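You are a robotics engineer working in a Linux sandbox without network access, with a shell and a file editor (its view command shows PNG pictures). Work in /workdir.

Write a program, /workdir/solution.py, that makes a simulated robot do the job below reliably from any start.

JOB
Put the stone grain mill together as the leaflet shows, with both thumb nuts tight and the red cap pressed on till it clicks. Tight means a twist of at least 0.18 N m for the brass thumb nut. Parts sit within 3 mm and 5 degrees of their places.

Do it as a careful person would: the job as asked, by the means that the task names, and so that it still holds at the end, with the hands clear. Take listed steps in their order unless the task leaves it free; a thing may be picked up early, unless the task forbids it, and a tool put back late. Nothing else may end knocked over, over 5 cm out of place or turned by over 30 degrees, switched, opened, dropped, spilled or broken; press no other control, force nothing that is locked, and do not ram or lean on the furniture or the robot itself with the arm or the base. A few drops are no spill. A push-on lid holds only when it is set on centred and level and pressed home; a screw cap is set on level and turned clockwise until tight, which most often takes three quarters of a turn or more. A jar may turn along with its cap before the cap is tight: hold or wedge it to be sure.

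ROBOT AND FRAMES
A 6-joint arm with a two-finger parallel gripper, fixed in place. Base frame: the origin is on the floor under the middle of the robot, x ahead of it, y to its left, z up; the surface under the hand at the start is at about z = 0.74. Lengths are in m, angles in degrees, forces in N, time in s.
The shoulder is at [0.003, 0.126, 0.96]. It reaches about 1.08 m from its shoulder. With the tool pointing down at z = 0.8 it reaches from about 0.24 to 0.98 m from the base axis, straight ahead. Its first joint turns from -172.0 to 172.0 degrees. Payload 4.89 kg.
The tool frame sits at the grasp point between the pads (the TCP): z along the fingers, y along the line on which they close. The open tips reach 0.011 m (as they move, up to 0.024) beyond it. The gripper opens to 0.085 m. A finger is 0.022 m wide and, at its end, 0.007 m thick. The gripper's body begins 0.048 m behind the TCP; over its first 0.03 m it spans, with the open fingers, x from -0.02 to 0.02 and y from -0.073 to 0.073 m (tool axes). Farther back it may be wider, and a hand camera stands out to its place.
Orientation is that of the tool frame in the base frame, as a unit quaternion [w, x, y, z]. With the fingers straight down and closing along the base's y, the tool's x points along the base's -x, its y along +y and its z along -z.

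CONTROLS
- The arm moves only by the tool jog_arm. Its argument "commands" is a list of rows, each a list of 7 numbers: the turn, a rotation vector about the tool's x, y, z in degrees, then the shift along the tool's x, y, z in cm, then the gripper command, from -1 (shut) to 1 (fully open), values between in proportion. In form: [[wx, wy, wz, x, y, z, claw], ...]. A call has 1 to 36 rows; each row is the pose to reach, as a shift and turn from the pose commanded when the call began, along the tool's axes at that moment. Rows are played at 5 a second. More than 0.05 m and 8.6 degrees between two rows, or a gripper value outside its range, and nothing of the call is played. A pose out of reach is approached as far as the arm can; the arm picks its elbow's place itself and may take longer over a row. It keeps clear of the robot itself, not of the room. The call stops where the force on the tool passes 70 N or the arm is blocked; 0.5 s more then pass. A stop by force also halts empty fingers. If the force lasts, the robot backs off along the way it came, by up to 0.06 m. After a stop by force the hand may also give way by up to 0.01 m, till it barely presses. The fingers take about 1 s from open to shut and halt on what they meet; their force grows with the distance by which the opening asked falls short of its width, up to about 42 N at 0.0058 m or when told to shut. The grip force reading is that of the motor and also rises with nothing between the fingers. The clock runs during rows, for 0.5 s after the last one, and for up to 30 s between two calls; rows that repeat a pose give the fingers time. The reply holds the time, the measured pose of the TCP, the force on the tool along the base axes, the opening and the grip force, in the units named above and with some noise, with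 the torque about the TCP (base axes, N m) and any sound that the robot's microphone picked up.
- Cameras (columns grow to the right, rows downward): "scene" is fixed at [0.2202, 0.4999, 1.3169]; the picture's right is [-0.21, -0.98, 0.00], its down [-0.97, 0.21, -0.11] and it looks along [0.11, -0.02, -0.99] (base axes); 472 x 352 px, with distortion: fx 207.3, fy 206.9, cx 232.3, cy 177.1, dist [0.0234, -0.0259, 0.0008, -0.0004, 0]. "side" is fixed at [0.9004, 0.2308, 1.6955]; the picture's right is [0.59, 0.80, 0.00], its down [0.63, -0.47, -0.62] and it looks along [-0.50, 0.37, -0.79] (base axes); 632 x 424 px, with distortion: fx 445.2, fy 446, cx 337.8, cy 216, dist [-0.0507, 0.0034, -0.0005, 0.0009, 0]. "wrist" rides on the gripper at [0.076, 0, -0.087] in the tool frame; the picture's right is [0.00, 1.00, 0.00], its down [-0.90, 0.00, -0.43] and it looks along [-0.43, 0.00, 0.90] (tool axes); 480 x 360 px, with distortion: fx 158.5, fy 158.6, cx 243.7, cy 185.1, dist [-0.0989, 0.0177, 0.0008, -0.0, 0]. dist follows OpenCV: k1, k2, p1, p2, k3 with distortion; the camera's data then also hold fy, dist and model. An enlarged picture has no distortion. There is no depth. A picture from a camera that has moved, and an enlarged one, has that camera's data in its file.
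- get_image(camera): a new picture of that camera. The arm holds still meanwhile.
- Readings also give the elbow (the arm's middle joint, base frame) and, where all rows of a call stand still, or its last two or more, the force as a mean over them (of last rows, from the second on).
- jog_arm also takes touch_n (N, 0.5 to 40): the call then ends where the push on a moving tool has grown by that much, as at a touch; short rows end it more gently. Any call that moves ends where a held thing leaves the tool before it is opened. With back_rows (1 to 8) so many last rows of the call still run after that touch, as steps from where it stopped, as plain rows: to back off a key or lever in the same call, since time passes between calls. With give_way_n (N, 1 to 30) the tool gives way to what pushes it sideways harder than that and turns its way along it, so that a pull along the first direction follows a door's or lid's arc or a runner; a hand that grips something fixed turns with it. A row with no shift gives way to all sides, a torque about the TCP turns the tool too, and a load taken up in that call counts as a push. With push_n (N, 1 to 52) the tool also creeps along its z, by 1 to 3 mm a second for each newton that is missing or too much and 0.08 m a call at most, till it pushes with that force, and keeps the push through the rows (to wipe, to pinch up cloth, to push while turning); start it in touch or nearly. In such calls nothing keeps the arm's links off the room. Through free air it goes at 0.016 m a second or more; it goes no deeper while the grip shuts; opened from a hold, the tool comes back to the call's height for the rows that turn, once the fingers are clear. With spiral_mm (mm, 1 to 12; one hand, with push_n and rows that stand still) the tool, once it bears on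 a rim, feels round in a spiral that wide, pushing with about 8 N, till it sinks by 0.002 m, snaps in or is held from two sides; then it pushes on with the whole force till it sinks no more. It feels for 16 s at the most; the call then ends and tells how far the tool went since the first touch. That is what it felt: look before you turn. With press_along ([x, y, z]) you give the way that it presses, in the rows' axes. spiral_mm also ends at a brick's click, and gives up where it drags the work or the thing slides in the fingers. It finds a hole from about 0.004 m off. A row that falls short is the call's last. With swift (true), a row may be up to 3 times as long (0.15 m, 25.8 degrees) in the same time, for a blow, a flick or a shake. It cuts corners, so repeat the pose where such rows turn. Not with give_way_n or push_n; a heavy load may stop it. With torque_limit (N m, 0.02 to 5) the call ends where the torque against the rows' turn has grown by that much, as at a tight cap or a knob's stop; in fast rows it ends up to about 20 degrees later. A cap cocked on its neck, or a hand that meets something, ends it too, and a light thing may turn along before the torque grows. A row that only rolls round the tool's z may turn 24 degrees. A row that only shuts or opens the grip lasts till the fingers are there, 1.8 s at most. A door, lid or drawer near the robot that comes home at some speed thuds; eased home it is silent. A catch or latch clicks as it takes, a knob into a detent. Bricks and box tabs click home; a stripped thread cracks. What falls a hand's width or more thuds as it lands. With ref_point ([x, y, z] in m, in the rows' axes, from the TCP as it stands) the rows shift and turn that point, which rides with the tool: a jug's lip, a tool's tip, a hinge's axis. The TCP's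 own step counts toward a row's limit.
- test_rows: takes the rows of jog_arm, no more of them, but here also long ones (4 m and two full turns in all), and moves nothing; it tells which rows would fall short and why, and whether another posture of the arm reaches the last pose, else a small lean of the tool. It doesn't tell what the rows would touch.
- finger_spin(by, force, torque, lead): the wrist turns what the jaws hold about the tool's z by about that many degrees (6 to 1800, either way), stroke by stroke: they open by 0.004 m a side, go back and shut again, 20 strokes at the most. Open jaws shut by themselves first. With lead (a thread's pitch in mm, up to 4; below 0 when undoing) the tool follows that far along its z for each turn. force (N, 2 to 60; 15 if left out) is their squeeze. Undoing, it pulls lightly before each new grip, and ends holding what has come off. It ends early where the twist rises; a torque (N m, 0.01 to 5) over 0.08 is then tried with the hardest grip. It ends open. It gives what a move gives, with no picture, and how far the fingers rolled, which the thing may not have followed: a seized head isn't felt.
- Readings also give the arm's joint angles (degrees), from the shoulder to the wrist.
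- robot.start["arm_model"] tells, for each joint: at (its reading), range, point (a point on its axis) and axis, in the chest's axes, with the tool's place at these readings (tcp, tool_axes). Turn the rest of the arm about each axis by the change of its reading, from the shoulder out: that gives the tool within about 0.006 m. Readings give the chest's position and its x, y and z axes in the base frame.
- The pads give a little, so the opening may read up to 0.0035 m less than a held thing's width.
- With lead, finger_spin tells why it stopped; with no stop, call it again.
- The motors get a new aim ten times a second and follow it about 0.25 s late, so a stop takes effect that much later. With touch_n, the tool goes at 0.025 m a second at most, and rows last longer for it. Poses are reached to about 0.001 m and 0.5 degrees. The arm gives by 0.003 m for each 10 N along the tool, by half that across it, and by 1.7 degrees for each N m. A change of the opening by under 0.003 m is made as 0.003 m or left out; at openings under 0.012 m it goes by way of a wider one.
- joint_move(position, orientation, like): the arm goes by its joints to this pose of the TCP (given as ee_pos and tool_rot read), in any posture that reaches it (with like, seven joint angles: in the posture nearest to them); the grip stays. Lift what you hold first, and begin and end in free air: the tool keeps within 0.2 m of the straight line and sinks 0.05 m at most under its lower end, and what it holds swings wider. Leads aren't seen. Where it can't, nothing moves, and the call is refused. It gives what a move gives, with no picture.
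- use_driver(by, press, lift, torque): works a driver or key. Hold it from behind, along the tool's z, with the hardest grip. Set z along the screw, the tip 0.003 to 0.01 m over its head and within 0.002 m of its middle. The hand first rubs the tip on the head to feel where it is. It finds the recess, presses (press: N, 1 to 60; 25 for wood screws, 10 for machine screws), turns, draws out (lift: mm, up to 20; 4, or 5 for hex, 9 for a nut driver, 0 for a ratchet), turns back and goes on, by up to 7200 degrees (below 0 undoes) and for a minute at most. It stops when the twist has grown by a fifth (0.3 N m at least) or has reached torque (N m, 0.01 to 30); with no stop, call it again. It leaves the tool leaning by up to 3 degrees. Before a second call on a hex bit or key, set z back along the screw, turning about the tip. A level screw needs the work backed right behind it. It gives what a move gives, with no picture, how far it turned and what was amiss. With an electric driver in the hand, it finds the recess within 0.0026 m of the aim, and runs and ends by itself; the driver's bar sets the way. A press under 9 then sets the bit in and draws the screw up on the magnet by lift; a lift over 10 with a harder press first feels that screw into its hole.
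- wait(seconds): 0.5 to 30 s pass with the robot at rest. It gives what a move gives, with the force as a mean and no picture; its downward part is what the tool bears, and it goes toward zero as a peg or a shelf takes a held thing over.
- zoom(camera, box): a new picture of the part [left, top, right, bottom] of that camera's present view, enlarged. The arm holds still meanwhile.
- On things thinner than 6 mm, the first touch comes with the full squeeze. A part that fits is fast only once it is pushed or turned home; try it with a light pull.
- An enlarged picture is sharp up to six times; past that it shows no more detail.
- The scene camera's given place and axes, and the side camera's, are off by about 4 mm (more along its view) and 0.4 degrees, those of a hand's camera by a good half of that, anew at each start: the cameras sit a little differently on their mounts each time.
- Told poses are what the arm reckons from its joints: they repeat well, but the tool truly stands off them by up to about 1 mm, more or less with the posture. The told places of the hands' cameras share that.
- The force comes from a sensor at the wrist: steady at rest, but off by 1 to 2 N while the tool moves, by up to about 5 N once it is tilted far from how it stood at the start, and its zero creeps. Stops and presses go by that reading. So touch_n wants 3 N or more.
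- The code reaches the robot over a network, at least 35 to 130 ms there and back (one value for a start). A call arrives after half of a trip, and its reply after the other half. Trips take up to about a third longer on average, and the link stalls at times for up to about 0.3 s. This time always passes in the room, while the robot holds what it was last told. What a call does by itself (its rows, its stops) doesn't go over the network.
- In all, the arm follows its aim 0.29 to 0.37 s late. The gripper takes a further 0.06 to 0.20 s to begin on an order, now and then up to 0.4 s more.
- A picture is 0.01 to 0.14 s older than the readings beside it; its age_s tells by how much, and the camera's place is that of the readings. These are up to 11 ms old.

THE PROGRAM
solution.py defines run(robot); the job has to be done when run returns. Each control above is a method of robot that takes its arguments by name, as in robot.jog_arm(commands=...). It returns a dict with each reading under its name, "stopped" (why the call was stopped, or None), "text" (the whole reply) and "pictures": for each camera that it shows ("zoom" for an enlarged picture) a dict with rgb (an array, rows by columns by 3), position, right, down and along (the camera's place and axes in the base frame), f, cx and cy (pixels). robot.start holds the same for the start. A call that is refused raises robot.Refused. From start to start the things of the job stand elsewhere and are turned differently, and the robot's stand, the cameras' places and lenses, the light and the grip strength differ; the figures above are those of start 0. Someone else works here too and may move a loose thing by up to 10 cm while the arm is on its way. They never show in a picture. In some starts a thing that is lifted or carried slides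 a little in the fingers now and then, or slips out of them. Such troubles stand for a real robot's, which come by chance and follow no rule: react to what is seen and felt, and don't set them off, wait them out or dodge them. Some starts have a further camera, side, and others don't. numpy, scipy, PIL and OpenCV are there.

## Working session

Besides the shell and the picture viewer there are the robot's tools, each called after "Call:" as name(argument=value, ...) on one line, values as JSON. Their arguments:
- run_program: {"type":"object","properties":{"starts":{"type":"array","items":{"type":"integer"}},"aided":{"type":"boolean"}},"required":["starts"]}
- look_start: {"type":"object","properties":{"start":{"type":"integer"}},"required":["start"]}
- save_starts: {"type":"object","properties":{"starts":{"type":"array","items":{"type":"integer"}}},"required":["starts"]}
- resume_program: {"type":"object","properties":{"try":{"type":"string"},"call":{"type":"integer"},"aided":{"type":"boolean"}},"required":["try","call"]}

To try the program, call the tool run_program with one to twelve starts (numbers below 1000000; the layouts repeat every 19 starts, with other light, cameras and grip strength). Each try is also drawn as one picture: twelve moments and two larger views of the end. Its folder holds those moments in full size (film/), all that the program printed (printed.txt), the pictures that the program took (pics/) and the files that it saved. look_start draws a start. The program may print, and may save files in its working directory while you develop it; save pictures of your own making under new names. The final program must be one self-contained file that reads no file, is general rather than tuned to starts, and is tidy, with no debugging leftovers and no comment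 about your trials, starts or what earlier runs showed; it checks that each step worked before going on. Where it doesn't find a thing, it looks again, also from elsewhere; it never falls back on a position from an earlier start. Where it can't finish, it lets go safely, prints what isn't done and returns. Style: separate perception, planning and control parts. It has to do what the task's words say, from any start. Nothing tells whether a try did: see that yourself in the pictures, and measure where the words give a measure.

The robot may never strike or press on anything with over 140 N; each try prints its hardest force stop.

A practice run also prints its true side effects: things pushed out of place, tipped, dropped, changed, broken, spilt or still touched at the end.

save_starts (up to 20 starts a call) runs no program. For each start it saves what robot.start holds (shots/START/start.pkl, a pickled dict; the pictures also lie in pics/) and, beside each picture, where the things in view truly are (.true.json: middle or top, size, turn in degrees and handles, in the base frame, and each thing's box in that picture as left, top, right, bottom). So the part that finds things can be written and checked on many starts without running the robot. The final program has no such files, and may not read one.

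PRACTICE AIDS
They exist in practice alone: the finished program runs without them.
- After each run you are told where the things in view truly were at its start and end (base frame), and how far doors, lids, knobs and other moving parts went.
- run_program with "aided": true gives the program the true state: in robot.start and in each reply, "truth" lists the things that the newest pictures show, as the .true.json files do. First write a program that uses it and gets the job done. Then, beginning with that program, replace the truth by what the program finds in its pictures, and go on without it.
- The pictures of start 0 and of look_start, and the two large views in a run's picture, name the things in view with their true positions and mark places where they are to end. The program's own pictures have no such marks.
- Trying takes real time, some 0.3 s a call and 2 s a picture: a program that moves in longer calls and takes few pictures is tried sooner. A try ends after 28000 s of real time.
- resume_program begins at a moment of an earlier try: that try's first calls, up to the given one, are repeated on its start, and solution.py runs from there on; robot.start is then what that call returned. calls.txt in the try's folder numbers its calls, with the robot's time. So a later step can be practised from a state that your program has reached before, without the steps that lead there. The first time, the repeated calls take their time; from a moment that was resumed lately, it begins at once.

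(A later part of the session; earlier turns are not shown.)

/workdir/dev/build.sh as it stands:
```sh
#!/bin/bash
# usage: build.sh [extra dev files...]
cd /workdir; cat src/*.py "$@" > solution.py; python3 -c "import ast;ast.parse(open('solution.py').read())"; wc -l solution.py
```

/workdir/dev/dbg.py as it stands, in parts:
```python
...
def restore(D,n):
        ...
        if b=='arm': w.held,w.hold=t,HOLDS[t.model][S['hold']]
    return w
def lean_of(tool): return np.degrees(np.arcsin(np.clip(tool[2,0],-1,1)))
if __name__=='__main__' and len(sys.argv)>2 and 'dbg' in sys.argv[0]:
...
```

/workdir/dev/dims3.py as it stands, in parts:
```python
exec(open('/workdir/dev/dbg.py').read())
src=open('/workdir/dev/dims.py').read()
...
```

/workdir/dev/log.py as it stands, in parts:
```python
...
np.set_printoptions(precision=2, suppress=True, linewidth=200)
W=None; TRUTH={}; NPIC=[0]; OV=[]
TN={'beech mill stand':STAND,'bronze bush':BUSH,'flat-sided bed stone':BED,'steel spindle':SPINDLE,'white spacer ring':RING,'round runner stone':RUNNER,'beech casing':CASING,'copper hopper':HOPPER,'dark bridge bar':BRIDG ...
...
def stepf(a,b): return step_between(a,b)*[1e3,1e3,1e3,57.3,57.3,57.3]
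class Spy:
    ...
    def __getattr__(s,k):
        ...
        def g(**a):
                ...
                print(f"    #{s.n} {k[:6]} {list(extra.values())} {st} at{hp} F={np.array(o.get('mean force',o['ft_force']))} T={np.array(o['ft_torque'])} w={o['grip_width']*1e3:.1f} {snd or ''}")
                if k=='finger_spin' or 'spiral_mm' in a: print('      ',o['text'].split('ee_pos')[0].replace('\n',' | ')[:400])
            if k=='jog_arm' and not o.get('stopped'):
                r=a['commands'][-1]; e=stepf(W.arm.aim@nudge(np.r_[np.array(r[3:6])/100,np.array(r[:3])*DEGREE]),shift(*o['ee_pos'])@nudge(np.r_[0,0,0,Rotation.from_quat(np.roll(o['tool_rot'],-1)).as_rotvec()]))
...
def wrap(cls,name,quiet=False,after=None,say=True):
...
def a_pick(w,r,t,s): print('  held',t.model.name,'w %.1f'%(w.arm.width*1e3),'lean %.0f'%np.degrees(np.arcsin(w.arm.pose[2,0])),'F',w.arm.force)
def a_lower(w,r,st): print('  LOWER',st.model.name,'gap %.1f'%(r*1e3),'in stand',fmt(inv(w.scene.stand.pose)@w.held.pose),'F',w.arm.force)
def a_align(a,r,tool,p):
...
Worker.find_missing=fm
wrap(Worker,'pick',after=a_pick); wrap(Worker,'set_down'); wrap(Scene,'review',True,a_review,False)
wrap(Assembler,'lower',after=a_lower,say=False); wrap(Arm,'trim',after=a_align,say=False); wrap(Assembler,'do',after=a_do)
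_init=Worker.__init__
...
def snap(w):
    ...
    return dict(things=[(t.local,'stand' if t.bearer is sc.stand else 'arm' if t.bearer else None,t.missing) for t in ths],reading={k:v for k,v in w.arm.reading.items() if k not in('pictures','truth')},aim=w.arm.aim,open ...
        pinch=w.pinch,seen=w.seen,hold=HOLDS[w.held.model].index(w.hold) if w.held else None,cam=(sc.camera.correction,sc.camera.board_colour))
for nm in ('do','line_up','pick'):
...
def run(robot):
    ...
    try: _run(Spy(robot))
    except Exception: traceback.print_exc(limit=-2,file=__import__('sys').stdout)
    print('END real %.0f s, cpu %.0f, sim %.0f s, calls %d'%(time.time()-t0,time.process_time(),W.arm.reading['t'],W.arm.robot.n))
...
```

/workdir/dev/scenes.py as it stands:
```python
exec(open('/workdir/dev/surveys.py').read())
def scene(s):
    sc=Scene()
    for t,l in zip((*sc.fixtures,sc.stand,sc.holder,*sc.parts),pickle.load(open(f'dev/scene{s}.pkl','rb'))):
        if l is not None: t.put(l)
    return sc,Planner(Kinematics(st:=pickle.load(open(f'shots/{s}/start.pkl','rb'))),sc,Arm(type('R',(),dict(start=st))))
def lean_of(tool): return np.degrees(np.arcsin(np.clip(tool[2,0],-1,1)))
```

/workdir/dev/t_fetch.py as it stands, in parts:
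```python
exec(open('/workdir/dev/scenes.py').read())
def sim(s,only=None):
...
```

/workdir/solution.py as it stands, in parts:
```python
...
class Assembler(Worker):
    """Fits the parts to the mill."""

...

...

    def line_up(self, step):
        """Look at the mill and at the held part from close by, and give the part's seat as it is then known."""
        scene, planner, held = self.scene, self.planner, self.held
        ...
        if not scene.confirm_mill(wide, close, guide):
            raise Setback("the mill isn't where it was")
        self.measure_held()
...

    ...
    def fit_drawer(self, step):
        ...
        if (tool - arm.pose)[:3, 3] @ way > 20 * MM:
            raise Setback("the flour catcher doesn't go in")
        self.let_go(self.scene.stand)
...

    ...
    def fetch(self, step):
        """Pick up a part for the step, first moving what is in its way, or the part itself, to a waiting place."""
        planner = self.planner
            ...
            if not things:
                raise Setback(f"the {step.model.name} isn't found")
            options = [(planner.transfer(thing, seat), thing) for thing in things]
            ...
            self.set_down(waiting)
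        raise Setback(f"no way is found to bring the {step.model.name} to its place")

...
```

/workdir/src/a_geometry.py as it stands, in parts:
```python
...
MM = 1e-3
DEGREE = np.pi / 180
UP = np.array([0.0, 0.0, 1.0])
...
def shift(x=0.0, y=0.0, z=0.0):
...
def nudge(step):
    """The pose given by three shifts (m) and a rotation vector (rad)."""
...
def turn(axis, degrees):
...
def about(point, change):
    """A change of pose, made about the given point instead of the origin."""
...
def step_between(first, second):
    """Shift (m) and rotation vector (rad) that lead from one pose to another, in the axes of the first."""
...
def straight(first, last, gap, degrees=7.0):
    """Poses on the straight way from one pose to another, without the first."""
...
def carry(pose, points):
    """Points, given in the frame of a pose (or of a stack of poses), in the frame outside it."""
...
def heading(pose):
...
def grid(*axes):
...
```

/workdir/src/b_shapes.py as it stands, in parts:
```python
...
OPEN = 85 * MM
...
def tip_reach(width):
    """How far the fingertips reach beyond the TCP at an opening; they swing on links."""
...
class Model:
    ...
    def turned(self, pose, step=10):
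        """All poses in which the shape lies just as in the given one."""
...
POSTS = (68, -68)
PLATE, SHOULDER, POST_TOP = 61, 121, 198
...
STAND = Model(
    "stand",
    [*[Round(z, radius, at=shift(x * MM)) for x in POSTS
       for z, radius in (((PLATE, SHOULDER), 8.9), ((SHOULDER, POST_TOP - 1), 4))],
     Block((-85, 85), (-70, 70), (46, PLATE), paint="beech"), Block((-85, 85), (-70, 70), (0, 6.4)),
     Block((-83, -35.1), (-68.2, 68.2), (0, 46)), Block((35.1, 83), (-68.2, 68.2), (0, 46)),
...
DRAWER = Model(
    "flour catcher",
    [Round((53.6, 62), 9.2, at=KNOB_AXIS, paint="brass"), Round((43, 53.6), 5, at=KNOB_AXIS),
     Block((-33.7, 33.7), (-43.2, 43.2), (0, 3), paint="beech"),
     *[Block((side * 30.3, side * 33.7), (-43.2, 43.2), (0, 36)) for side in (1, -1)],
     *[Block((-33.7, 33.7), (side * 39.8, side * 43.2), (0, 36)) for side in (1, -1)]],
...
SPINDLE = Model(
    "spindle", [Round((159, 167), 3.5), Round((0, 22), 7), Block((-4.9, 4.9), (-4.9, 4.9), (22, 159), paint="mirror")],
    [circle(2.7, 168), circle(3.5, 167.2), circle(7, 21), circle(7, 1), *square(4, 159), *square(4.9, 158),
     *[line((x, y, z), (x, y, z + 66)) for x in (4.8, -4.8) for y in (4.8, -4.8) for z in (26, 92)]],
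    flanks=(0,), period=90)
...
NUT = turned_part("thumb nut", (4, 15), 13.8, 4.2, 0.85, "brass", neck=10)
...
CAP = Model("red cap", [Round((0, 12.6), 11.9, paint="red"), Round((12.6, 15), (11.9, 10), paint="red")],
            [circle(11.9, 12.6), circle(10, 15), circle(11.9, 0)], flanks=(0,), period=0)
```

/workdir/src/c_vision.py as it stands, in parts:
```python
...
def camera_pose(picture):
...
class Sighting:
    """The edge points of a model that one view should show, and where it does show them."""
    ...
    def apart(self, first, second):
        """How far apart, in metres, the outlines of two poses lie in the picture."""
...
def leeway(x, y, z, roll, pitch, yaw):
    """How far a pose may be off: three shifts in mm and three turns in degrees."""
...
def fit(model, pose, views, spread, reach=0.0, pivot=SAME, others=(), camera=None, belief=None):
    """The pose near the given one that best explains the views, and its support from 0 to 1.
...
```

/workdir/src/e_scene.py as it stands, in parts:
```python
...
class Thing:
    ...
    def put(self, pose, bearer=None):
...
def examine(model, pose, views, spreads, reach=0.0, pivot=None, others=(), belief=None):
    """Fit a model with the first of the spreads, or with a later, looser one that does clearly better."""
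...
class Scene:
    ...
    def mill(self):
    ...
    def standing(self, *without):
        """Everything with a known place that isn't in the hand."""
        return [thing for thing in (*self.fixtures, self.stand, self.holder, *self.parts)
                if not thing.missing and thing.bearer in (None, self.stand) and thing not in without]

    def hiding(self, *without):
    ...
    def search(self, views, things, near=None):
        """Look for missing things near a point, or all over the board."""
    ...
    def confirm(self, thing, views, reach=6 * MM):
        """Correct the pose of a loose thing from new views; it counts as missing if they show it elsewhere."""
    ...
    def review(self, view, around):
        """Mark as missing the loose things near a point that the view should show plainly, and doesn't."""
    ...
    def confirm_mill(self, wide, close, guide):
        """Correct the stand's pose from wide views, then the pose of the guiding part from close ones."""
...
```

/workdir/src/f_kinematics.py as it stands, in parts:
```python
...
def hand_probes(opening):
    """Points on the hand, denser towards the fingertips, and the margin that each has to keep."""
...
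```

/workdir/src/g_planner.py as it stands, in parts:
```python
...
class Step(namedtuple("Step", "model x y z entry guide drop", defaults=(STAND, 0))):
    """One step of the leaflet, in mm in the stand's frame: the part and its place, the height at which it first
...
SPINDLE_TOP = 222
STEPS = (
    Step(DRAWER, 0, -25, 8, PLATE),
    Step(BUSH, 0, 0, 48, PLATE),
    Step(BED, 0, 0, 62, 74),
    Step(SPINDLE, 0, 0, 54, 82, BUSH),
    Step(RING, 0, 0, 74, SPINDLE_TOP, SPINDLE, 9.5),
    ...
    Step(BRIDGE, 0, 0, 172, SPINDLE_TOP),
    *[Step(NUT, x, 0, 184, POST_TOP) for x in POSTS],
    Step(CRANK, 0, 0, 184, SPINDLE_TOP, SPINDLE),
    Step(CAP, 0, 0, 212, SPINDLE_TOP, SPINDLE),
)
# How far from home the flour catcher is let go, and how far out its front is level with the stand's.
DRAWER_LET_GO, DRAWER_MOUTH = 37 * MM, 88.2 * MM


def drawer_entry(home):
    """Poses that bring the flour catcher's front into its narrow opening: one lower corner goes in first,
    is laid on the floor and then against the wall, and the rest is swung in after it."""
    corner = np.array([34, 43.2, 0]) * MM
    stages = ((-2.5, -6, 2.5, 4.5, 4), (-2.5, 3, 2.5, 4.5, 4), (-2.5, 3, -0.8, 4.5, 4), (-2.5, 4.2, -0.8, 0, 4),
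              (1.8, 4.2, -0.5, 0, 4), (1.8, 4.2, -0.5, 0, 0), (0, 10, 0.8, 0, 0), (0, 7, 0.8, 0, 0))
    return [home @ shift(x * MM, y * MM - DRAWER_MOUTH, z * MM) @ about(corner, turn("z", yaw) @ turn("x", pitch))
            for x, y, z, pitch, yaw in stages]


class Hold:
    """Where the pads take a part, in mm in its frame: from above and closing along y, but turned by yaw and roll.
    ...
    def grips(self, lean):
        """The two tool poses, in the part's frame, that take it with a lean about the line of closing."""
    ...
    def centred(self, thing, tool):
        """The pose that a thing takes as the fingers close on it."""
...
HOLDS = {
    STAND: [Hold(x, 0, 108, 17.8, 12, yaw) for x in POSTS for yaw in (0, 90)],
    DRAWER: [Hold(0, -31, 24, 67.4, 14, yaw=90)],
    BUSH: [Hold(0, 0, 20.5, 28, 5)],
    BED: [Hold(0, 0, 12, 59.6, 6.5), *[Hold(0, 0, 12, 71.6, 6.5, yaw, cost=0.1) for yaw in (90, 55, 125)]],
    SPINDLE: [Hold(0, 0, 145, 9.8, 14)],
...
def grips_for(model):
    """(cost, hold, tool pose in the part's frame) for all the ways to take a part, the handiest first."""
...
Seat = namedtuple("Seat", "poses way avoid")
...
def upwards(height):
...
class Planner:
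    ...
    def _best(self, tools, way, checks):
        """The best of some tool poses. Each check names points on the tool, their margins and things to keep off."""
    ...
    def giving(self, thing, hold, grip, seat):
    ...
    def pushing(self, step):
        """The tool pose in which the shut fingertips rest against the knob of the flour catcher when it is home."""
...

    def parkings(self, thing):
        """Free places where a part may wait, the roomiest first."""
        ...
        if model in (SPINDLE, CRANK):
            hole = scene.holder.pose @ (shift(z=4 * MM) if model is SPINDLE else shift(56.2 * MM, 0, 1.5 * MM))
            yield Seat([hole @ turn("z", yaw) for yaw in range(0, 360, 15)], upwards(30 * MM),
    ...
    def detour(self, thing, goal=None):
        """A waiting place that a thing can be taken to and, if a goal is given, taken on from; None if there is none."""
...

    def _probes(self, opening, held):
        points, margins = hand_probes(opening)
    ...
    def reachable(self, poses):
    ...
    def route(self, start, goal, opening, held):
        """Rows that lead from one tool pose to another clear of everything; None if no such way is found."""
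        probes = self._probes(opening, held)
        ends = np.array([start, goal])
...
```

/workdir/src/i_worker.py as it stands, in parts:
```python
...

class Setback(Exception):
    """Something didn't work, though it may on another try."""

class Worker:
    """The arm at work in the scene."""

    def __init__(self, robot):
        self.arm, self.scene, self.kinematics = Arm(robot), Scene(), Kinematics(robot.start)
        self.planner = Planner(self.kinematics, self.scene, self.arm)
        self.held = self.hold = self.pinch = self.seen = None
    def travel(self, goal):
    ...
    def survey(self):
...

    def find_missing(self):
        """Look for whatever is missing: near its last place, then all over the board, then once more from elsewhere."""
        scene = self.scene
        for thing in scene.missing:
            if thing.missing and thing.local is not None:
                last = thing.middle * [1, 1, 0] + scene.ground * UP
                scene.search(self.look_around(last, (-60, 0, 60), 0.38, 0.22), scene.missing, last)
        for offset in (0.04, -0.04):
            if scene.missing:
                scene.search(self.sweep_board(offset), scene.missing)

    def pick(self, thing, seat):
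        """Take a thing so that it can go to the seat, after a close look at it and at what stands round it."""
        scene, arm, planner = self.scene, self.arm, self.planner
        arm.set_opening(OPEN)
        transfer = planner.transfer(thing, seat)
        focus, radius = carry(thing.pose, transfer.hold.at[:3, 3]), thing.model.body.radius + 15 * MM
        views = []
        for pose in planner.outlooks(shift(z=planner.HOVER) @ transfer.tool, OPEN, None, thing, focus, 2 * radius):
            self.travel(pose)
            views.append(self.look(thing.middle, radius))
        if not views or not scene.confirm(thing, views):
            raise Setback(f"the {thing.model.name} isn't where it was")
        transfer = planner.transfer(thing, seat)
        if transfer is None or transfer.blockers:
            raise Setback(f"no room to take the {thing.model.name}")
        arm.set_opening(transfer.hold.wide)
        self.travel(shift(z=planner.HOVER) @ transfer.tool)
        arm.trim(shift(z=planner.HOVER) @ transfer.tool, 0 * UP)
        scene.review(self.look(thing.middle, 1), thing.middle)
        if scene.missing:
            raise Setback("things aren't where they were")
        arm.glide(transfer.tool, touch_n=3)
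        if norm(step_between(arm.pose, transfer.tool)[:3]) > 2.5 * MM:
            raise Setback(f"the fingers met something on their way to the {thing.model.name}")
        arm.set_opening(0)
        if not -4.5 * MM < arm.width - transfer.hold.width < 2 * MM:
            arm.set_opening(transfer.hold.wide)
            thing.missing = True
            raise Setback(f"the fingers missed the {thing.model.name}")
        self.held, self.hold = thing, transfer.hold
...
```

View /workdir/m1.png

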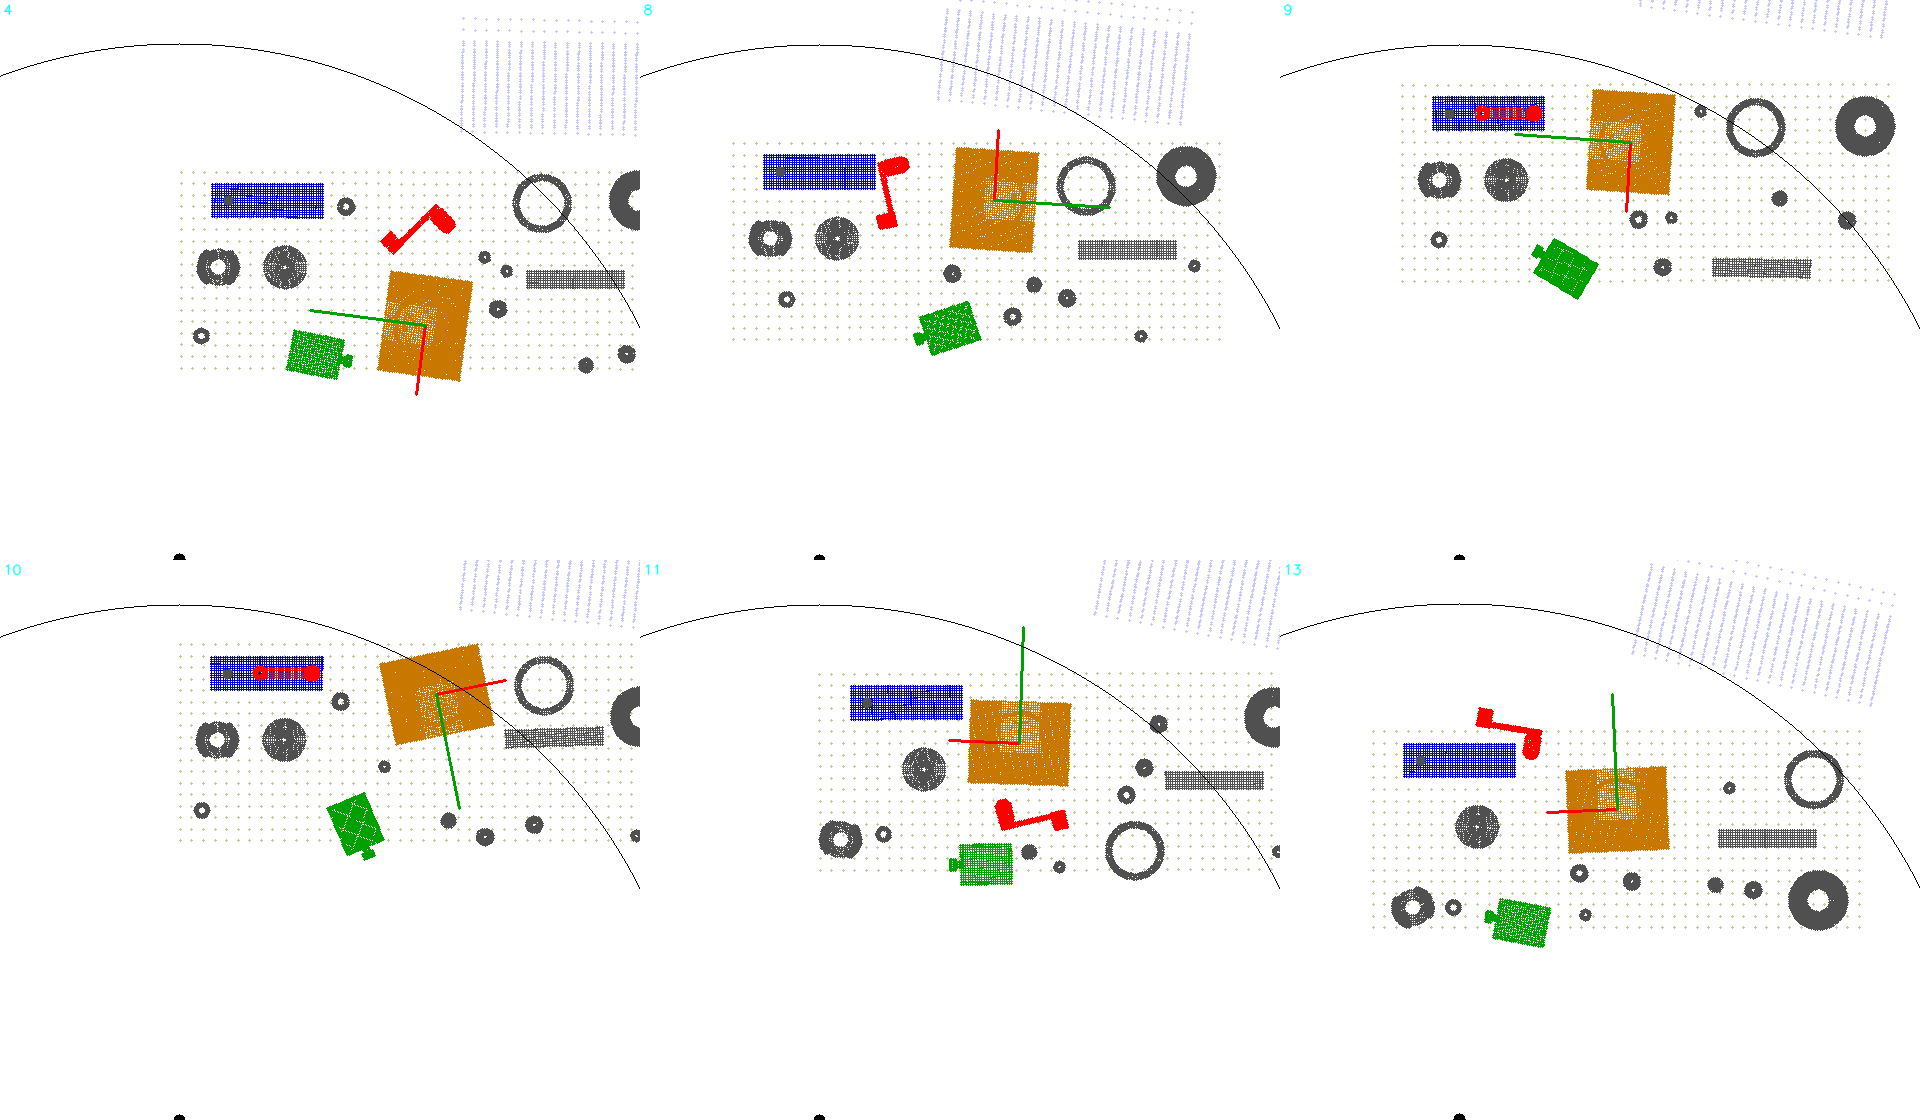

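```bash
cd /workdir; cat > src/h_arm.py <<'E'


# ======================================================================================
# Control: the arm and its camera
# ======================================================================================

class Setback(Exception):
    """Something didn't work, though it may on another try."""


class Dropped(Setback):
    """The held part has left the fingers."""


class Arm:
    """Follows poses. It keeps the latest readings, the pose last commanded and the opening last asked."""

    # The smallest shift and turn that the arm makes along and about the tool's axes.
    NOTCH, TURN_NOTCH = 0.78 * MM, 0.45 * DEGREE

    def __init__(self, robot):
        self.robot, self.reading = robot, robot.start
        self.aim, self.opening, self.loaded, self.clicked = self.pose, OPEN, False, False
        self.lens = robot.start["pictures"]["wrist"]
        self.mount = inv(self.pose) @ camera_pose(self.lens)

    @property
    def pose(self):
        pose = shift(*self.reading["ee_pos"])
        pose[:3, :3] = Rotation.from_quat(np.roll(self.reading["tool_rot"], -1)).as_matrix()
        return pose

    @property
    def width(self):
        return self.reading["grip_width"]

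    @property
    def force(self):
        return np.array(self.reading.get("mean force", self.reading["ft_force"]))

    def _call(self, control, **arguments):
        try:
            return getattr(self.robot, control)(**arguments)
        except self.robot.Refused as refusal:
            raise Setback(f"the robot refused a call: {refusal}") from refusal

    def _row(self, pose):
        step = step_between(self.aim, pose)
        return [*(step[3:] / DEGREE).tolist(), *(step[:3] * 100).tolist(), float(2 * self.opening / OPEN - 1)]

    def follow(self, poses, rest=2, **guard):
        """Move through the poses and rest there for some rows; False if the move was stopped on the way."""
        for first in range(0, len(poses), 36 - rest):
            rows = poses[first:first + 36 - rest]
            rows += rows[-1:] * (rest if first + len(rows) == len(poses) else 0)
            self.reading = self._call("jog_arm", commands=[self._row(pose) for pose in rows], **guard)
            self.clicked |= "click" in self.reading["text"]
            stop = self.reading["stopped"] or ""
            arrived = not stop and norm((self.pose - rows[-1])[:3, 3]) < 0.02
            self.aim = rows[-1] if arrived else self.pose
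            if self.loaded and ("left the tool" in stop or self.width < 1.5 * MM):
                raise Dropped("the part has slipped out of the fingers")
            if not arrived:
                return False
        return True

    def glide(self, goal, gap=0.03, **options):
        return self.follow(straight(self.aim, goal, gap), **options)

    def slide(self, offset, gap=15 * MM, **options):
        return self.glide(shift(*offset) @ self.aim, gap, **options)

    def trim(self, goal, point):
        """From very near the goal, bring a point that rides with the tool as close to its place as the arm can."""
        for may_turn in (True, False, False):
            turning = np.round(step_between(self.pose, goal)[3:] / self.TURN_NOTCH) * self.TURN_NOTCH * may_turn
            miss = carry(inv(self.pose) @ goal, point) - carry(nudge([0, 0, 0, *turning]), point)
            step = np.r_[np.round(miss / self.NOTCH) * self.NOTCH, turning]
            if not step.any():
                break
            self.follow([self.aim @ nudge(step)])
        self.aim = self.pose

    def set_opening(self, opening):
        if opening != self.opening:
            self.opening, self.loaded = opening, False
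            self.follow([self.aim], rest=4)

    def spin(self, **turning):
        """Turn what is between the fingers, stroke by stroke; why that ended early, if it did."""
        self.reading = self._call("finger_spin", **turning)
        self.aim, self.opening = self.pose, min(self.width, OPEN)
        return self.reading["stopped"]

    def picture(self, point, radius):
        """An enlarged picture from the hand's camera that takes in a ball around the point."""
        x, y, depth = carry(inv(self.pose @ self.mount), point)
        half = max(radius / max(depth, 0.03), 0.19) * np.array([4 / 3, 1])
        corners = np.array([x, y]) / max(depth, 0.03) + [-half, half]
        squares = np.minimum(np.sum(corners ** 2, axis=1, keepdims=True), 4)
        corners *= 1 + self.lens["dist"][0] * squares + self.lens["dist"][1] * squares ** 2
        low, high = corners * self.lens["f"] + [self.lens["cx"], self.lens["cy"]]
        size = np.array(self.lens["rgb"].shape[1::-1])
        span = np.minimum(high - low, size)
        low = np.clip(low, 0, size - span)
        picture = self._call("zoom", camera="wrist", box=np.r_[low, low + span].astype(int).tolist())["pictures"]["zoom"]
        # The camera's place is reckoned from the TCP's, so that the two agree in every posture.
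        return {**picture, "position": self.pose[:3, 3] - camera_pose(picture)[:3, :3] @ inv(self.mount)[:3, 3]}
E
cat > /tmp/e2.py <<'E'
import sys;sys.path.insert(0,'dev');from ed import sub
f='src/i_worker.py'
s=open(f).read()
a=s.index('class Setback');b=s.index('class Worker')
s=s[:a]+s[b:]
s=s.replace('''    """The arm at work in the scene."""
''','''    """The arm at work in the scene."""

    # Where, in notches of the arm across the way in, a part is tried if it doesn't go in at once.
    PROBES = sorted((probe for probe in grid(range(-2, 3), range(-2, 3)) if norm(probe) < 2.5), key=norm)
''')
a=s.index('    def find_missing');
s=s[:a]+'''    def find_missing(self):
        """Look for whatever is missing: near its last place, then all over the board, then once more from elsewhere."""
        scene = self.scene
        if scene.stand.missing:
            self.rise(0.28)
        for thing in scene.missing:
            if thing.missing and thing.local is not None:
                last = thing.middle * [1, 1, 0] + scene.ground * UP
                scene.search(self.look_around(last, (-60, 0, 60), 0.38, 0.22), scene.missing, last)
        for offset in (0.04, -0.04):
            if scene.missing:
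                scene.search(self.sweep_board(offset), scene.missing)

    def look_closely(self, tool, thing, focus, radius, frame):
        """Views from near a tool pose of a thing round a focus, each taking in the (point, radius) ball of the frame."""
        views = []
        for pose in self.planner.outlooks(tool, self.arm.width, self.held, thing, focus, radius):
            self.travel(pose)
            views.append(self.look(*frame))
        if not views:
            raise Setback(f"no place is found from which to look at the {thing.model.name}")
        return views

    def check_surroundings(self, point):
        self.scene.review(self.look(point, 1), point)
        if any(thing.local is not None for thing in self.scene.missing):
            raise Setback("things aren't where they were")

    def plan_transfer(self, thing, seat):
        transfer = self.planner.transfer(thing, seat)
        if transfer is None or transfer.blockers:
            raise Setback(f"there is no room to take the {thing.model.name}")
        return transfer

    def grasp(self, thing, seat):
        """Take hold of a thing so that it can go to the seat, after a close look at it and at what stands round it."""
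        arm, hover, radius = self.arm, shift(z=self.planner.HOVER), thing.model.body.radius + 15 * MM
        arm.set_opening(OPEN)
        _, hold, tool, _ = self.plan_transfer(thing, seat)
        focus = carry(thing.pose, hold.at[:3, 3])
        if not self.scene.confirm(thing, self.look_closely(hover @ tool, thing, focus, 2 * radius, (thing.middle, radius))):
            raise Setback(f"the {thing.model.name} isn't where it was")
        _, hold, tool, _ = self.plan_transfer(thing, seat)
        arm.set_opening(hold.wide)
        self.travel(hover @ tool)
        arm.trim(hover @ tool, 0 * UP)
        self.check_surroundings(thing.middle)
        arm.glide(tool, touch_n=3)
        if norm((arm.pose - tool)[:3, 3]) > 2.5 * MM:
            raise Setback(f"the fingers met something on their way to the {thing.model.name}")
        arm.set_opening(0)
        if not max(hold.width - 4.5 * MM, 1.5 * MM) < arm.width < hold.width + 3 * MM:
            arm.set_opening(hold.wide)
            thing.missing = True
            raise Setback(f"the fingers missed the {thing.model.name}")
        self.held, self.hold, self.seen, arm.loaded = thing, hold, None, True
        self.pinch = shift(z=tip_reach(hold.width) - 5 * MM) @ turn("y", np.arcsin(-arm.pose[2, 0]) / DEGREE)
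        thing.put(hold.centred(thing, arm.pose), arm)

    def pick(self, thing, seat):
        self.grasp(thing, seat)
        self.measure_held()
        if not self.arm.slide(self.planner.HOVER * UP):
            raise Setback(f"the {thing.model.name} didn't come up")

    def measure_held(self):
        """See how the held part sits in the fingers, and whether it has slid since the last look."""
        thing = self.held
        view = self.look(thing.middle, thing.model.body.radius + 10 * MM, at_held=True)
        pivot, others = inv(thing.local) @ self.pinch, self.scene.hiding()
        loose = examine(thing.model, thing.pose, [view], [leeway(2, 0.7, 4, 1, 5, 1)], 6 * MM, pivot, others)
        if not loose.edges > 0.4:
            raise Setback(f"the {thing.model.name} isn't seen in the fingers")
        seen = inv(self.arm.pose) @ loose.pose
        if self.seen is not None:
            moved = Sighting(view, thing.model, loose.pose).apart(loose.pose, self.arm.pose @ self.seen)
            print("SLIDE %.2f" % (moved * 1e3), stepf(self.pinch, seen @ inv(self.seen) @ self.pinch))
            if moved > 0.9 * MM:
                thing.local = seen @ inv(self.seen) @ thing.local
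        self.seen = seen
        pose, _ = fit(thing.model, thing.pose, [view], leeway(0.7, 0.7, 0.3, 0.4, 0.5, 0.7), 2 * MM, pivot, others)
        thing.put(pose, self.arm)

    def let_go(self, bearer=None):
        thing, self.held = self.held, None
        thing.put(thing.pose, bearer)
        self.arm.set_opening(self.hold.loose)

    def rise(self, height):
        """Lift the hand a little, and on till it and what it holds are that high above the board."""
        lowest = carry(self.arm.pose, self.planner.probes(self.arm.width, self.held)[0])[:, 2].min()
        for share in (1, 0.6, 0.3):
            goal = shift(z=share * max(self.scene.ground + height - lowest, self.planner.HOVER)) @ self.arm.pose
            if self.planner.reachable([goal])[0]:
                self.arm.aim = self.arm.pose
                self.arm.glide(goal, 15 * MM)
                break

    def tool_for(self, seat):
        """The tool pose that brings the held part, as it now sits, into the seat."""
        reach = self.planner.giving(self.held, self.hold, inv(self.held.local), seat)
        if reach.tool is None or reach.blockers:
            raise Setback(f"the {self.held.model.name} can't be brought to its place")
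        return reach.tool

    def feel_down(self, goal):
        """Lower the held part till it bears, trying a little aside where it catches; whether it has got to the goal."""
        arm, caught = self.arm, np.inf
        across = arm.NOTCH * np.array([np.cross(goal[:3, 1], UP), goal[:3, 1]])
        while True:
            arm.slide((goal[2, 3] - arm.aim[2, 3] - 2.5 * MM) * UP, 2 * MM, touch_n=5)
            short = (arm.pose - goal)[2, 3]
            if short < 1.8 * MM:
                return True
            if short < caught - 2 * MM:
                above, caught, probes = shift(z=2 * MM) @ arm.pose, short, iter(self.PROBES[1:])
            probe = next(probes, None)
            if probe is None:
                return False
            arm.follow([shift(z=2 * MM) @ arm.aim] * 2 + [shift(*probe @ across) @ above])

    def lower(self, seat):
        """Lower the held part into a seat. Where it doesn't go, it is drawn out again."""
        tool = self.tool_for(seat)
        mouth = shift(*seat.way[-1] - 5 * MM * UP) @ tool
        self.travel(mouth)
        self.arm.trim(mouth, self.held.local[:3, 3])
        if not self.feel_down(tool):
            self.arm.slide((mouth - self.arm.aim)[2, 3] * UP, 5 * MM)
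            raise Setback(f"the {self.held.model.name} doesn't go down to its place")

    def set_down(self, seat):
        """Put the held part down in a waiting place: on the board, or in a hole of the holder."""
        holder, spot = self.scene.holder, seat.poses[0][:3, 3]
        mouth = shift(*seat.way[-1]) @ self.tool_for(seat)
        if holder in seat.avoid:
            self.travel(mouth)
            self.check_surroundings(spot)
        else:
            before, focus = holder.pose, carry(holder.pose, carry(inv(holder.pose), spot) * [1, 1, 0] + 20 * MM * UP)
            self.scene.confirm(holder, self.look_closely(mouth, holder, focus, 35 * MM, (focus, 60 * MM)))
            seat = seat._replace(poses=[holder.pose @ inv(before) @ pose for pose in seat.poses])
        self.measure_held()
        self.lower(seat)
        self.let_go()
        self.rise(0)

    def put_away(self):
        """Set the held part down wherever that can be done with the present grip."""
        for seat in self.planner.parkings(self.held):
            reach = self.planner.giving(self.held, self.hold, inv(self.held.local), seat)
            if reach.tool is not None and not reach.blockers:
                return self.set_down(seat)
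        raise Setback(f"no place is found to set the {self.held.model.name} down")

    def regroup(self, setback):
        """After a setback, note what has become of the held part and draw back into free air."""
        thing = self.held
        if thing is self.scene.stand or isinstance(setback, Dropped):
            self.let_go()
            thing.missing = True
        self.rise(0)
'''
open(f,'w').write(s)

f='src/g_planner.py'
s=open(f).read()
s=s.replace('self._probes(','self.probes(').replace('def _probes(','def probes(')
s=s.replace('*[Step(NUT, x, 0, 184, POST_TOP) for x in POSTS]','*[Step(NUT, x, 0, 184, POST_TOP, STAND, 6) for x in POSTS]')
s=s.replace('Step(CAP, 0, 0, 212, SPINDLE_TOP, SPINDLE)','Step(CAP, 0, 0, 212, SPINDLE_TOP, SPINDLE, 5)')
s=s.replace('shift(56.2 * MM, 0, 1.5 * MM))','shift(56.2 * MM, 0, 4 * MM))')
s=s.replace('''    def parkings(self, thing):''','''    def over(self, step, hold, part=None):
        """The upright tool pose in which the fingers take a hold on a part in its place; None if out of reach."""
        tools = [pose @ hold.grips(0)[0] for pose in step.model.turned(self.scene.stand.pose @ step.place)]
        return self._best(tools, upwards(30 * MM), [(*hand_probes(hold.wide), self.scene.standing(part))]).tool

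    def stand_suits(self):
        """Whether the stand is so placed that the flour catcher can be slid in and both nuts can be turned."""
        return (all(self.over(step, *HOLDS[NUT]) is not None for step in STEPS if step.model is NUT) and
                any(self.giving(self.scene.parts[0], hold, grip, self.seat(STEPS[0])).tool is not None
                    for _, hold, grip in grips_for(DRAWER)[:6]))

    def stand_move(self):
        """The nearest place that suits the stand and that it can be slid to; None if there is none."""
        stand, here = self.scene.stand, self.scene.stand.pose
        avoid = self.scene.standing(self.scene.board, stand)
        moves = [move for move in grid(*[np.linspace(-1, 1, 7)] * 2, np.linspace(-1, 1, 5)) if norm(move[:2]) < 1.01]
        for x, y, yaw in sorted(moves, key=norm):
            stand.put(here @ shift(42 * MM * x, 42 * MM * y) @ turn("z", 22 * yaw))
            seat, suits = Seat([stand.pose], [0 * UP], avoid), self.stand_suits()
            stand.put(here @ inv(stand.pose) @ here)
            stand.put(here)
            transfer = self.transfer(stand, seat) if suits else None
            if transfer and not transfer.blockers:
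                return seat
        return None

    def parkings(self, thing):''')
s=s.replace("            stand.put(here @ inv(stand.pose) @ here)\n","")
open(f,'w').write(s)

f='src/e_scene.py'
sub(f,'''                if not thing.missing and thing.bearer in (None, self.stand) and thing not in without]''','''                if thing.bearer in (None, self.stand) and not (thing.bearer or thing).missing and thing not in without]''')
E
python3 /tmp/e2.py; cat > src/j_job.py <<'E'


# ======================================================================================
# Control: the job
# ======================================================================================

class Assembler(Worker):
    """Fits the parts to the mill."""

    ATTEMPTS = 7
    NUT_PITCH, NUT_TORQUE = 1.25, 0.28

    def __init__(self, robot):
        super().__init__(robot)
        self.placed = {}

    def shift_stand(self):
        """Slide the stand a little if the work on it can't be done where it is."""
        stand = self.scene.stand
        seat = None if self.planner.stand_suits() else self.planner.stand_move()
        if seat:
            self.grasp(stand, seat)
            self.arm.glide(seat.poses[0] @ inv(stand.local), 4 * MM, touch_n=20)
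            self.let_go()
            self.rise(0.21)
            if not self.scene.confirm(stand, self.look_around(stand.middle, (-60, 60), 0.3, 0.14), 12 * MM):
                raise Setback("the stand isn't where it was slid to")

    def fetch(self, step):
        """Pick up a part for the step, first moving what is in its way, or the part itself, to a waiting place."""
        planner = self.planner
        for _ in range(8):
            seat = planner.seat(step)
            things = [thing for thing in self.scene.loose if thing.model is step.model and not thing.missing]
            if not things:
                raise Setback(f"the {step.model.name} isn't found")
            options = [(planner.transfer(thing, seat), thing) for thing in things]
            transfer, thing = min(options, key=lambda option: option[0].cost if option[0] else np.inf)
            if transfer and not transfer.blockers:
                return self.pick(thing, seat)
            thing = transfer.blockers[0] if transfer else thing
            waiting = planner.detour(thing, None if transfer else seat)
            if waiting is None:
                break
            self.pick(thing, waiting)
            self.set_down(waiting)
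        raise Setback(f"no way is found to bring the {step.model.name} to its place")

    def line_up(self, step):
        """Look at the mill and at the held part from close by, and give the part's seat as it is then known."""
        scene, seat = self.scene, self.planner.seat(step)
        guide = next(thing for thing in scene.mill if thing.model is step.guide)
        focus, mouth = carry(scene.stand.pose, step.focus), shift(*seat.way[-1]) @ self.tool_for(seat)
        close = self.look_closely(mouth, guide, focus, step.radius, (focus, step.radius))
        if not scene.confirm_mill([self.look(scene.stand.middle, 0.13)], close, guide):
            raise Setback("the mill isn't where it was")
        if step.model is DRAWER:
            self.check_surroundings(self.held.middle)
        self.measure_held()
        return self.planner.seat(step, guide)

    def enter_drawer(self, step, seat):
        """Bring the flour catcher into its opening, as far as the fingers can go along."""
        arm, drawer, way = self.arm, self.held, self.scene.stand.pose[:3, 1]
        tool = self.tool_for(seat)
        entry = [pose @ inv(drawer.local) for pose in drawer_entry(self.scene.stand.pose @ step.place)]
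        self.travel(shift(*seat.way[-1]) @ tool)
        if arm.glide(entry[0], touch_n=5):
            arm.trim(entry[0], carry(drawer.local, DRAWER_CORNER))
            arm.follow([row for pair in zip(entry, entry[1:]) for row in straight(*pair, 2 * MM, 2) + [pair[1]] * 2])
            arm.glide(tool, 3 * MM, touch_n=3)
        if norm((tool - arm.pose)[:3, 3]) > 20 * MM:
            arm.slide(((entry[0] - arm.aim)[:3, 3] @ way - 4 * MM) * way, 3 * MM)
            raise Setback("the flour catcher doesn't go in")

    def place(self, step):
        """Bring the held part to its place on the mill and leave it there."""
        part, seat = self.held, self.line_up(step)
        if step.model is DRAWER:
            self.enter_drawer(step, seat)
        else:
            self.lower(seat)
        if step.model is CAP:
            self.arm.clicked = False
            self.press()
        self.let_go(self.scene.stand)
        if step.model not in (DRAWER, NUT):
            part.local = step.place @ turn("z", heading(part.local))
        self.placed[step] = part
        self.rise((step.entry + 10) * MM)

    def push_drawer(self, step, drawer):
        """Push the flour catcher home with the shut fingertips."""
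        arm, way, home = self.arm, self.scene.stand.pose[:3, 1], self.planner.pushing(step)
        if home is None:
            raise Setback("the knob of the flour catcher can't be reached")
        out = (step.place - drawer.local)[1, 3] + 6 * MM
        arm.set_opening(0)
        self.travel(shift(*40 * MM * UP - out * way) @ home)
        if arm.slide(-40 * MM * UP, touch_n=4):
            arm.slide((out + 2 * MM) * way, 2 * MM, touch_n=3)
            drawer.local = step.place @ shift(y=min((arm.pose - home)[:3, 3] @ way, 0))
            arm.slide(-6 * MM * way)
        self.rise(0)
        if (step.place - drawer.local)[1, 3] > 2 * MM:
            raise Setback("the flour catcher doesn't go home")

    def tighten(self, step, nut):
        """Spin a nut that sits on its post down till it is tight."""
        arm, hold = self.arm, HOLDS[NUT][0]
        seated, stop = self.planner.over(step, hold, nut), None
        if seated is None:
            raise Setback("the thumb nut can't be reached from above")
        tool = shift(z=(nut.local - step.place)[2, 3]) @ seated
        arm.set_opening(hold.wide)
        self.travel(shift(z=20 * MM) @ tool)
        arm.trim(shift(z=20 * MM) @ tool, 0 * UP)
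        arm.glide(tool, touch_n=3)
        while not stop and (arm.pose - seated)[2, 3] > -2 * MM:
            stop = arm.spin(by=1800, lead=self.NUT_PITCH, torque=self.NUT_TORQUE)
        height = (arm.pose - seated)[2, 3]
        nut.local = step.place @ shift(z=max(height, 0))
        self.rise(0)
        if "torque asked" not in (stop or "") or height > 3 * MM:
            raise Setback(f"the thumb nut doesn't get tight: {stop}")

    def press(self):
        """Press straight down, harder each time, till there is a click."""
        for force in (10, 10, 10, 8):
            if not self.arm.clicked:
                self.arm.slide(-12 * MM * UP, MM, touch_n=force)
        self.arm.slide(0.3 * MM * (self.arm.force[2] - 2) * UP)

    def press_cap(self, step, cap):
        """If the cap hasn't clicked while it was held, press it on with the shut fingertips."""
        if not self.arm.clicked:
            tool = self.planner.over(step, Hold(0, 0, 15, 0, 0), cap)
            self.arm.set_opening(0)
            self.travel(shift(z=20 * MM) @ tool)
            self.arm.glide(tool, 2 * MM, touch_n=3)
            self.press()
            self.rise(0)
        if not self.arm.clicked:
            raise Setback("the red cap doesn't click")

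    def inspect(self, step, part):
        pass

    def do(self, step):
        """Carry out one step of the leaflet, trying anew after a setback."""
        finish = {DRAWER: self.push_drawer, NUT: self.tighten, CAP: self.press_cap}.get(step.model)
        setback, tried = None, False
        for _ in range(self.ATTEMPTS):
            try:
                self.find_missing()
                if self.held and (tried or self.held.model is not step.model):
                    self.put_away()
                tried = self.held is not None
                if step not in self.placed:
                    if not self.held:
                        if not self.placed:
                            self.shift_stand()
                        self.fetch(step)
                    self.place(step)
                if finish:
                    finish(step, self.placed[step])
                return self.inspect(step, self.placed[step])
            except Setback as error:
                setback = error
                self.regroup(setback)
        raise setback


def run(robot):
    assembler = Assembler(robot)
    assembler.survey()
    for step in STEPS:
        assembler.do(step)
E
python3 - <<'E'
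import sys;sys.path.insert(0,'dev');from ed import sub
f='src/g_planner.py'
sub(f,'''DRAWER_LET_GO, DRAWER_MOUTH = 37 * MM, 88.2 * MM
''','''DRAWER_LET_GO, DRAWER_MOUTH = 37 * MM, 88.2 * MM
DRAWER_CORNER = np.array([34, 43.2, 0]) * MM
''')
sub(f,'''    corner = np.array([34, 43.2, 0]) * MM
''','')
sub(f,'about(corner, turn','about(DRAWER_CORNER, turn')
E
cat > dev/t_stand.py <<'E'
exec(open('/workdir/dev/scenes.py').read())
for s in map(int,sys.argv[1:]):
    sc,pl=scene(s);t0=time.time();ok=pl.stand_suits();o=''
    if not ok:
        seat=pl.stand_move()
        if seat:
            t=pl.transfer(sc.stand,seat);o=f'{step_between(sc.stand.pose,seat.poses[0])*[1e3,1e3,1e3,57.3,57.3,57.3]} hold {HOLDS[STAND].index(t.hold)} lean {lean_of(t.tool):.0f} cost {t.cost:.2f}'
    print(s,ok,o,'%.1fs'%(time.time()-t0),flush=True)
E
python3 dev/t_stand.py $(seq 0 18)
```

```text
0 True  0.1s
1 True  0.0s
2 True  0.0s
3 True  0.0s
4 True  0.0s
5 True  0.0s
6 True  0.0s
7 True  0.0s
8 True  0.0s
9 False [14.  0. -0.  0. -0. 11.] hold 1 lean 25 cost 0.36 0.8s
10 False [-14. -28.   0.   0.  -0. -11.] hold 0 lean 25 cost 0.45 0.7s
11 True  0.0s
12 True  0.0s
13 True  0.0s
14 True  0.0s
15 True  0.0s
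16 True  0.0s
17 True  0.0s
18 True  0.0s
```

```bash
cd /workdir; cat > /tmp/e3.py <<'E'
import sys;sys.path.insert(0,'dev');from ed import sub
f='src/g_planner.py'
sub(f,'def over(self, step, hold, part=None):','def over(self, step, hold, part=None, room=25 * MM):')
sub(f,'upwards(30 * MM), [(*hand_probes(hold.wide), self.scene.standing(part))]','upwards(room), [(*hand_probes(hold.wide), self.scene.standing(part))]')
s=open(f).read()
a=s.index('    def stand_suits');b=s.index('    def parkings')
s=s[:a]+'''    def stand_suits(self, pose):
        """Whether, with the stand in that pose, the flour catcher can be slid in and both nuts can be turned."""
        stand, drawer, here = self.scene.stand, self.scene.parts[0], self.scene.stand.pose
        stand.put(pose)
        suits = (all(self.over(step, *HOLDS[NUT], room=60 * MM) is not None for step in STEPS if step.model is NUT) and
                 any(self.giving(drawer, hold, grip, self.seat(STEPS[0])).tool is not None
                     for _, hold, grip in grips_for(DRAWER)[:6]))
        stand.put(here)
        return suits

    def stand_move(self):
        """The nearest place that suits the stand well and that it can be slid to; None if there is none."""
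        stand = self.scene.stand
        moves = [move for move in grid(*[np.linspace(-1, 1, 7)] * 2, np.linspace(-1, 1, 7)) if norm(move[:2]) < 1.01]
        for x, y, yaw in sorted(moves, key=norm):
            short, pose = (stand.pose @ nudge(share * np.array([42 * MM * x, 42 * MM * y, 0, 0, 0, 24 * DEGREE * yaw]))
                           for share in (0.75, 1))
            if self.stand_suits(short) and self.stand_suits(pose):
                seat = Seat([pose], [0 * UP], self.scene.standing(self.scene.board, stand))
                transfer = self.transfer(stand, seat)
                if transfer and not transfer.blockers:
                    return seat
        return None

'''+s[b:]
open(f,'w').write(s)
f='src/j_job.py'
sub(f,'self.planner.stand_suits() else','self.planner.stand_suits(stand.pose) else')
sub(f,'''        while not stop and (arm.pose - seated)[2, 3] > -2 * MM:
            stop = arm.spin(by=1800, lead=self.NUT_PITCH, torque=self.NUT_TORQUE)
''','''        for _ in range(6):
            if not stop and (arm.pose - seated)[2, 3] > -2 * MM:
                stop = arm.spin(by=1800, lead=self.NUT_PITCH, torque=self.NUT_TORQUE)
''')
sub(f,'''    def inspect(self, step, part):
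        pass
''','''    def inspect(self, step, part):
        radius = part.model.body.radius + 15 * MM
        views = self.look_closely(self.arm.pose, part, part.middle, 2 * radius, (part.middle, radius))
        find = examine(part.model, part.pose, views, [leeway(1.5, 1.5, 2, 1, 1, 2)], 3 * MM, others=self.scene.hiding(part))
''')
f='dev/log.py'
sub(f,"wrap(Worker,'pick',after=a_pick); wrap(Worker,'set_down');","wrap(Worker,'pick',after=a_pick); wrap(Worker,'set_down'); wrap(Worker,'put_away'); wrap(Assembler,'inspect'); wrap(Assembler,'place',say=False); wrap(Assembler,'tighten'); wrap(Assembler,'press_cap'); wrap(Assembler,'push_drawer'); wrap(Assembler,'shift_stand');")
sub(f,"wrap(Assembler,'lower',after=a_lower,say=False)","wrap(Worker,'lower',after=a_lower,say=False)")
sub(f,"""def a_lower(w,r,st): print('  LOWER',st.model.name,'gap %.1f'%(r*1e3),'in stand',""","""def a_lower(w,r,st): print('  LOWER',w.held.model.name,'gap %.1f'%((w.held.pose-st.poses[0])[2,3]*1e3),'in stand',""")
sub(f,"""if k=='finger_spin' or 'spiral_mm' in a: print('      ',o['text'].split('ee_pos')[0].replace('\\n',' | ')[:400])""","""if k=='finger_spin': print('      tool z',(o['ee_pos'][2]-W.scene.ground)*1e3,[l for l in o['text'].split('\\n') if 'roll' in l])""")
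sub(f,"pinch=w.pinch,","placed={STEPS.index(k):sc.parts.index(v) for k,v in w.placed.items()},pinch=w.pinch,")
sub('dev/dbg.py',"    return w\n","    w.placed={STEPS[k]:sc.parts[v] for k,v in S.get('placed',{}).items()};w.arm.loaded=w.held is not None\n    return w\n")
sub('dev/t_stand.py','pl.stand_suits()','pl.stand_suits(sc.stand.pose)')
E
python3 /tmp/e3.py; python3 dev/t_stand.py $(seq 0 18) | grep -v True; dev/build.sh dev/log.py; python3 -m pyflakes solution.py 2>/dev/null | head
```

```text
9 False [14.  0. -0.  0. -0. 16.] hold 1 lean 25 cost 0.37 1.7s
10 False [-28. -28.   0.   0.  -0. -24.] hold 0 lean 25 cost 0.45 2.1s
2078 solution.py
```

```bash
cd /workdir; python3 - <<'E'
import sys;sys.path.insert(0,'dev');from ed import sub
sub('src/g_planner.py','24 * DEGREE * yaw','21 * DEGREE * yaw')
sub('src/g_planner.py','room=60 * MM','room=50 * MM')
f='dev/log.py'
sub(f,"W=None; TRUTH","""import builtins,sys
LOGF=open('log.txt','w')
def print(*a,**k):
    k.pop('file',None); builtins.print(*a,file=LOGF,flush=True,**k)
    if a and str(a[0]).startswith(('!!!','END','Not done','Traceback')): builtins.print(*a)
W=None; TRUTH""")
sub(f,"traceback.print_exc(limit=-2,file=__import__('sys').stdout)","print(traceback.format_exc(limit=-3))")
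E
python3 dev/t_stand.py 9 10; dev/build.sh dev/log.py
```

```text
9 False [14.  0. -0. -0. -0. 14.] hold 1 lean 25 cost 0.37 1.7s
10 False [-28. -28.   0.   0.  -0. -21.] hold 0 lean 25 cost 0.45 2.0s
2083 solution.py
```

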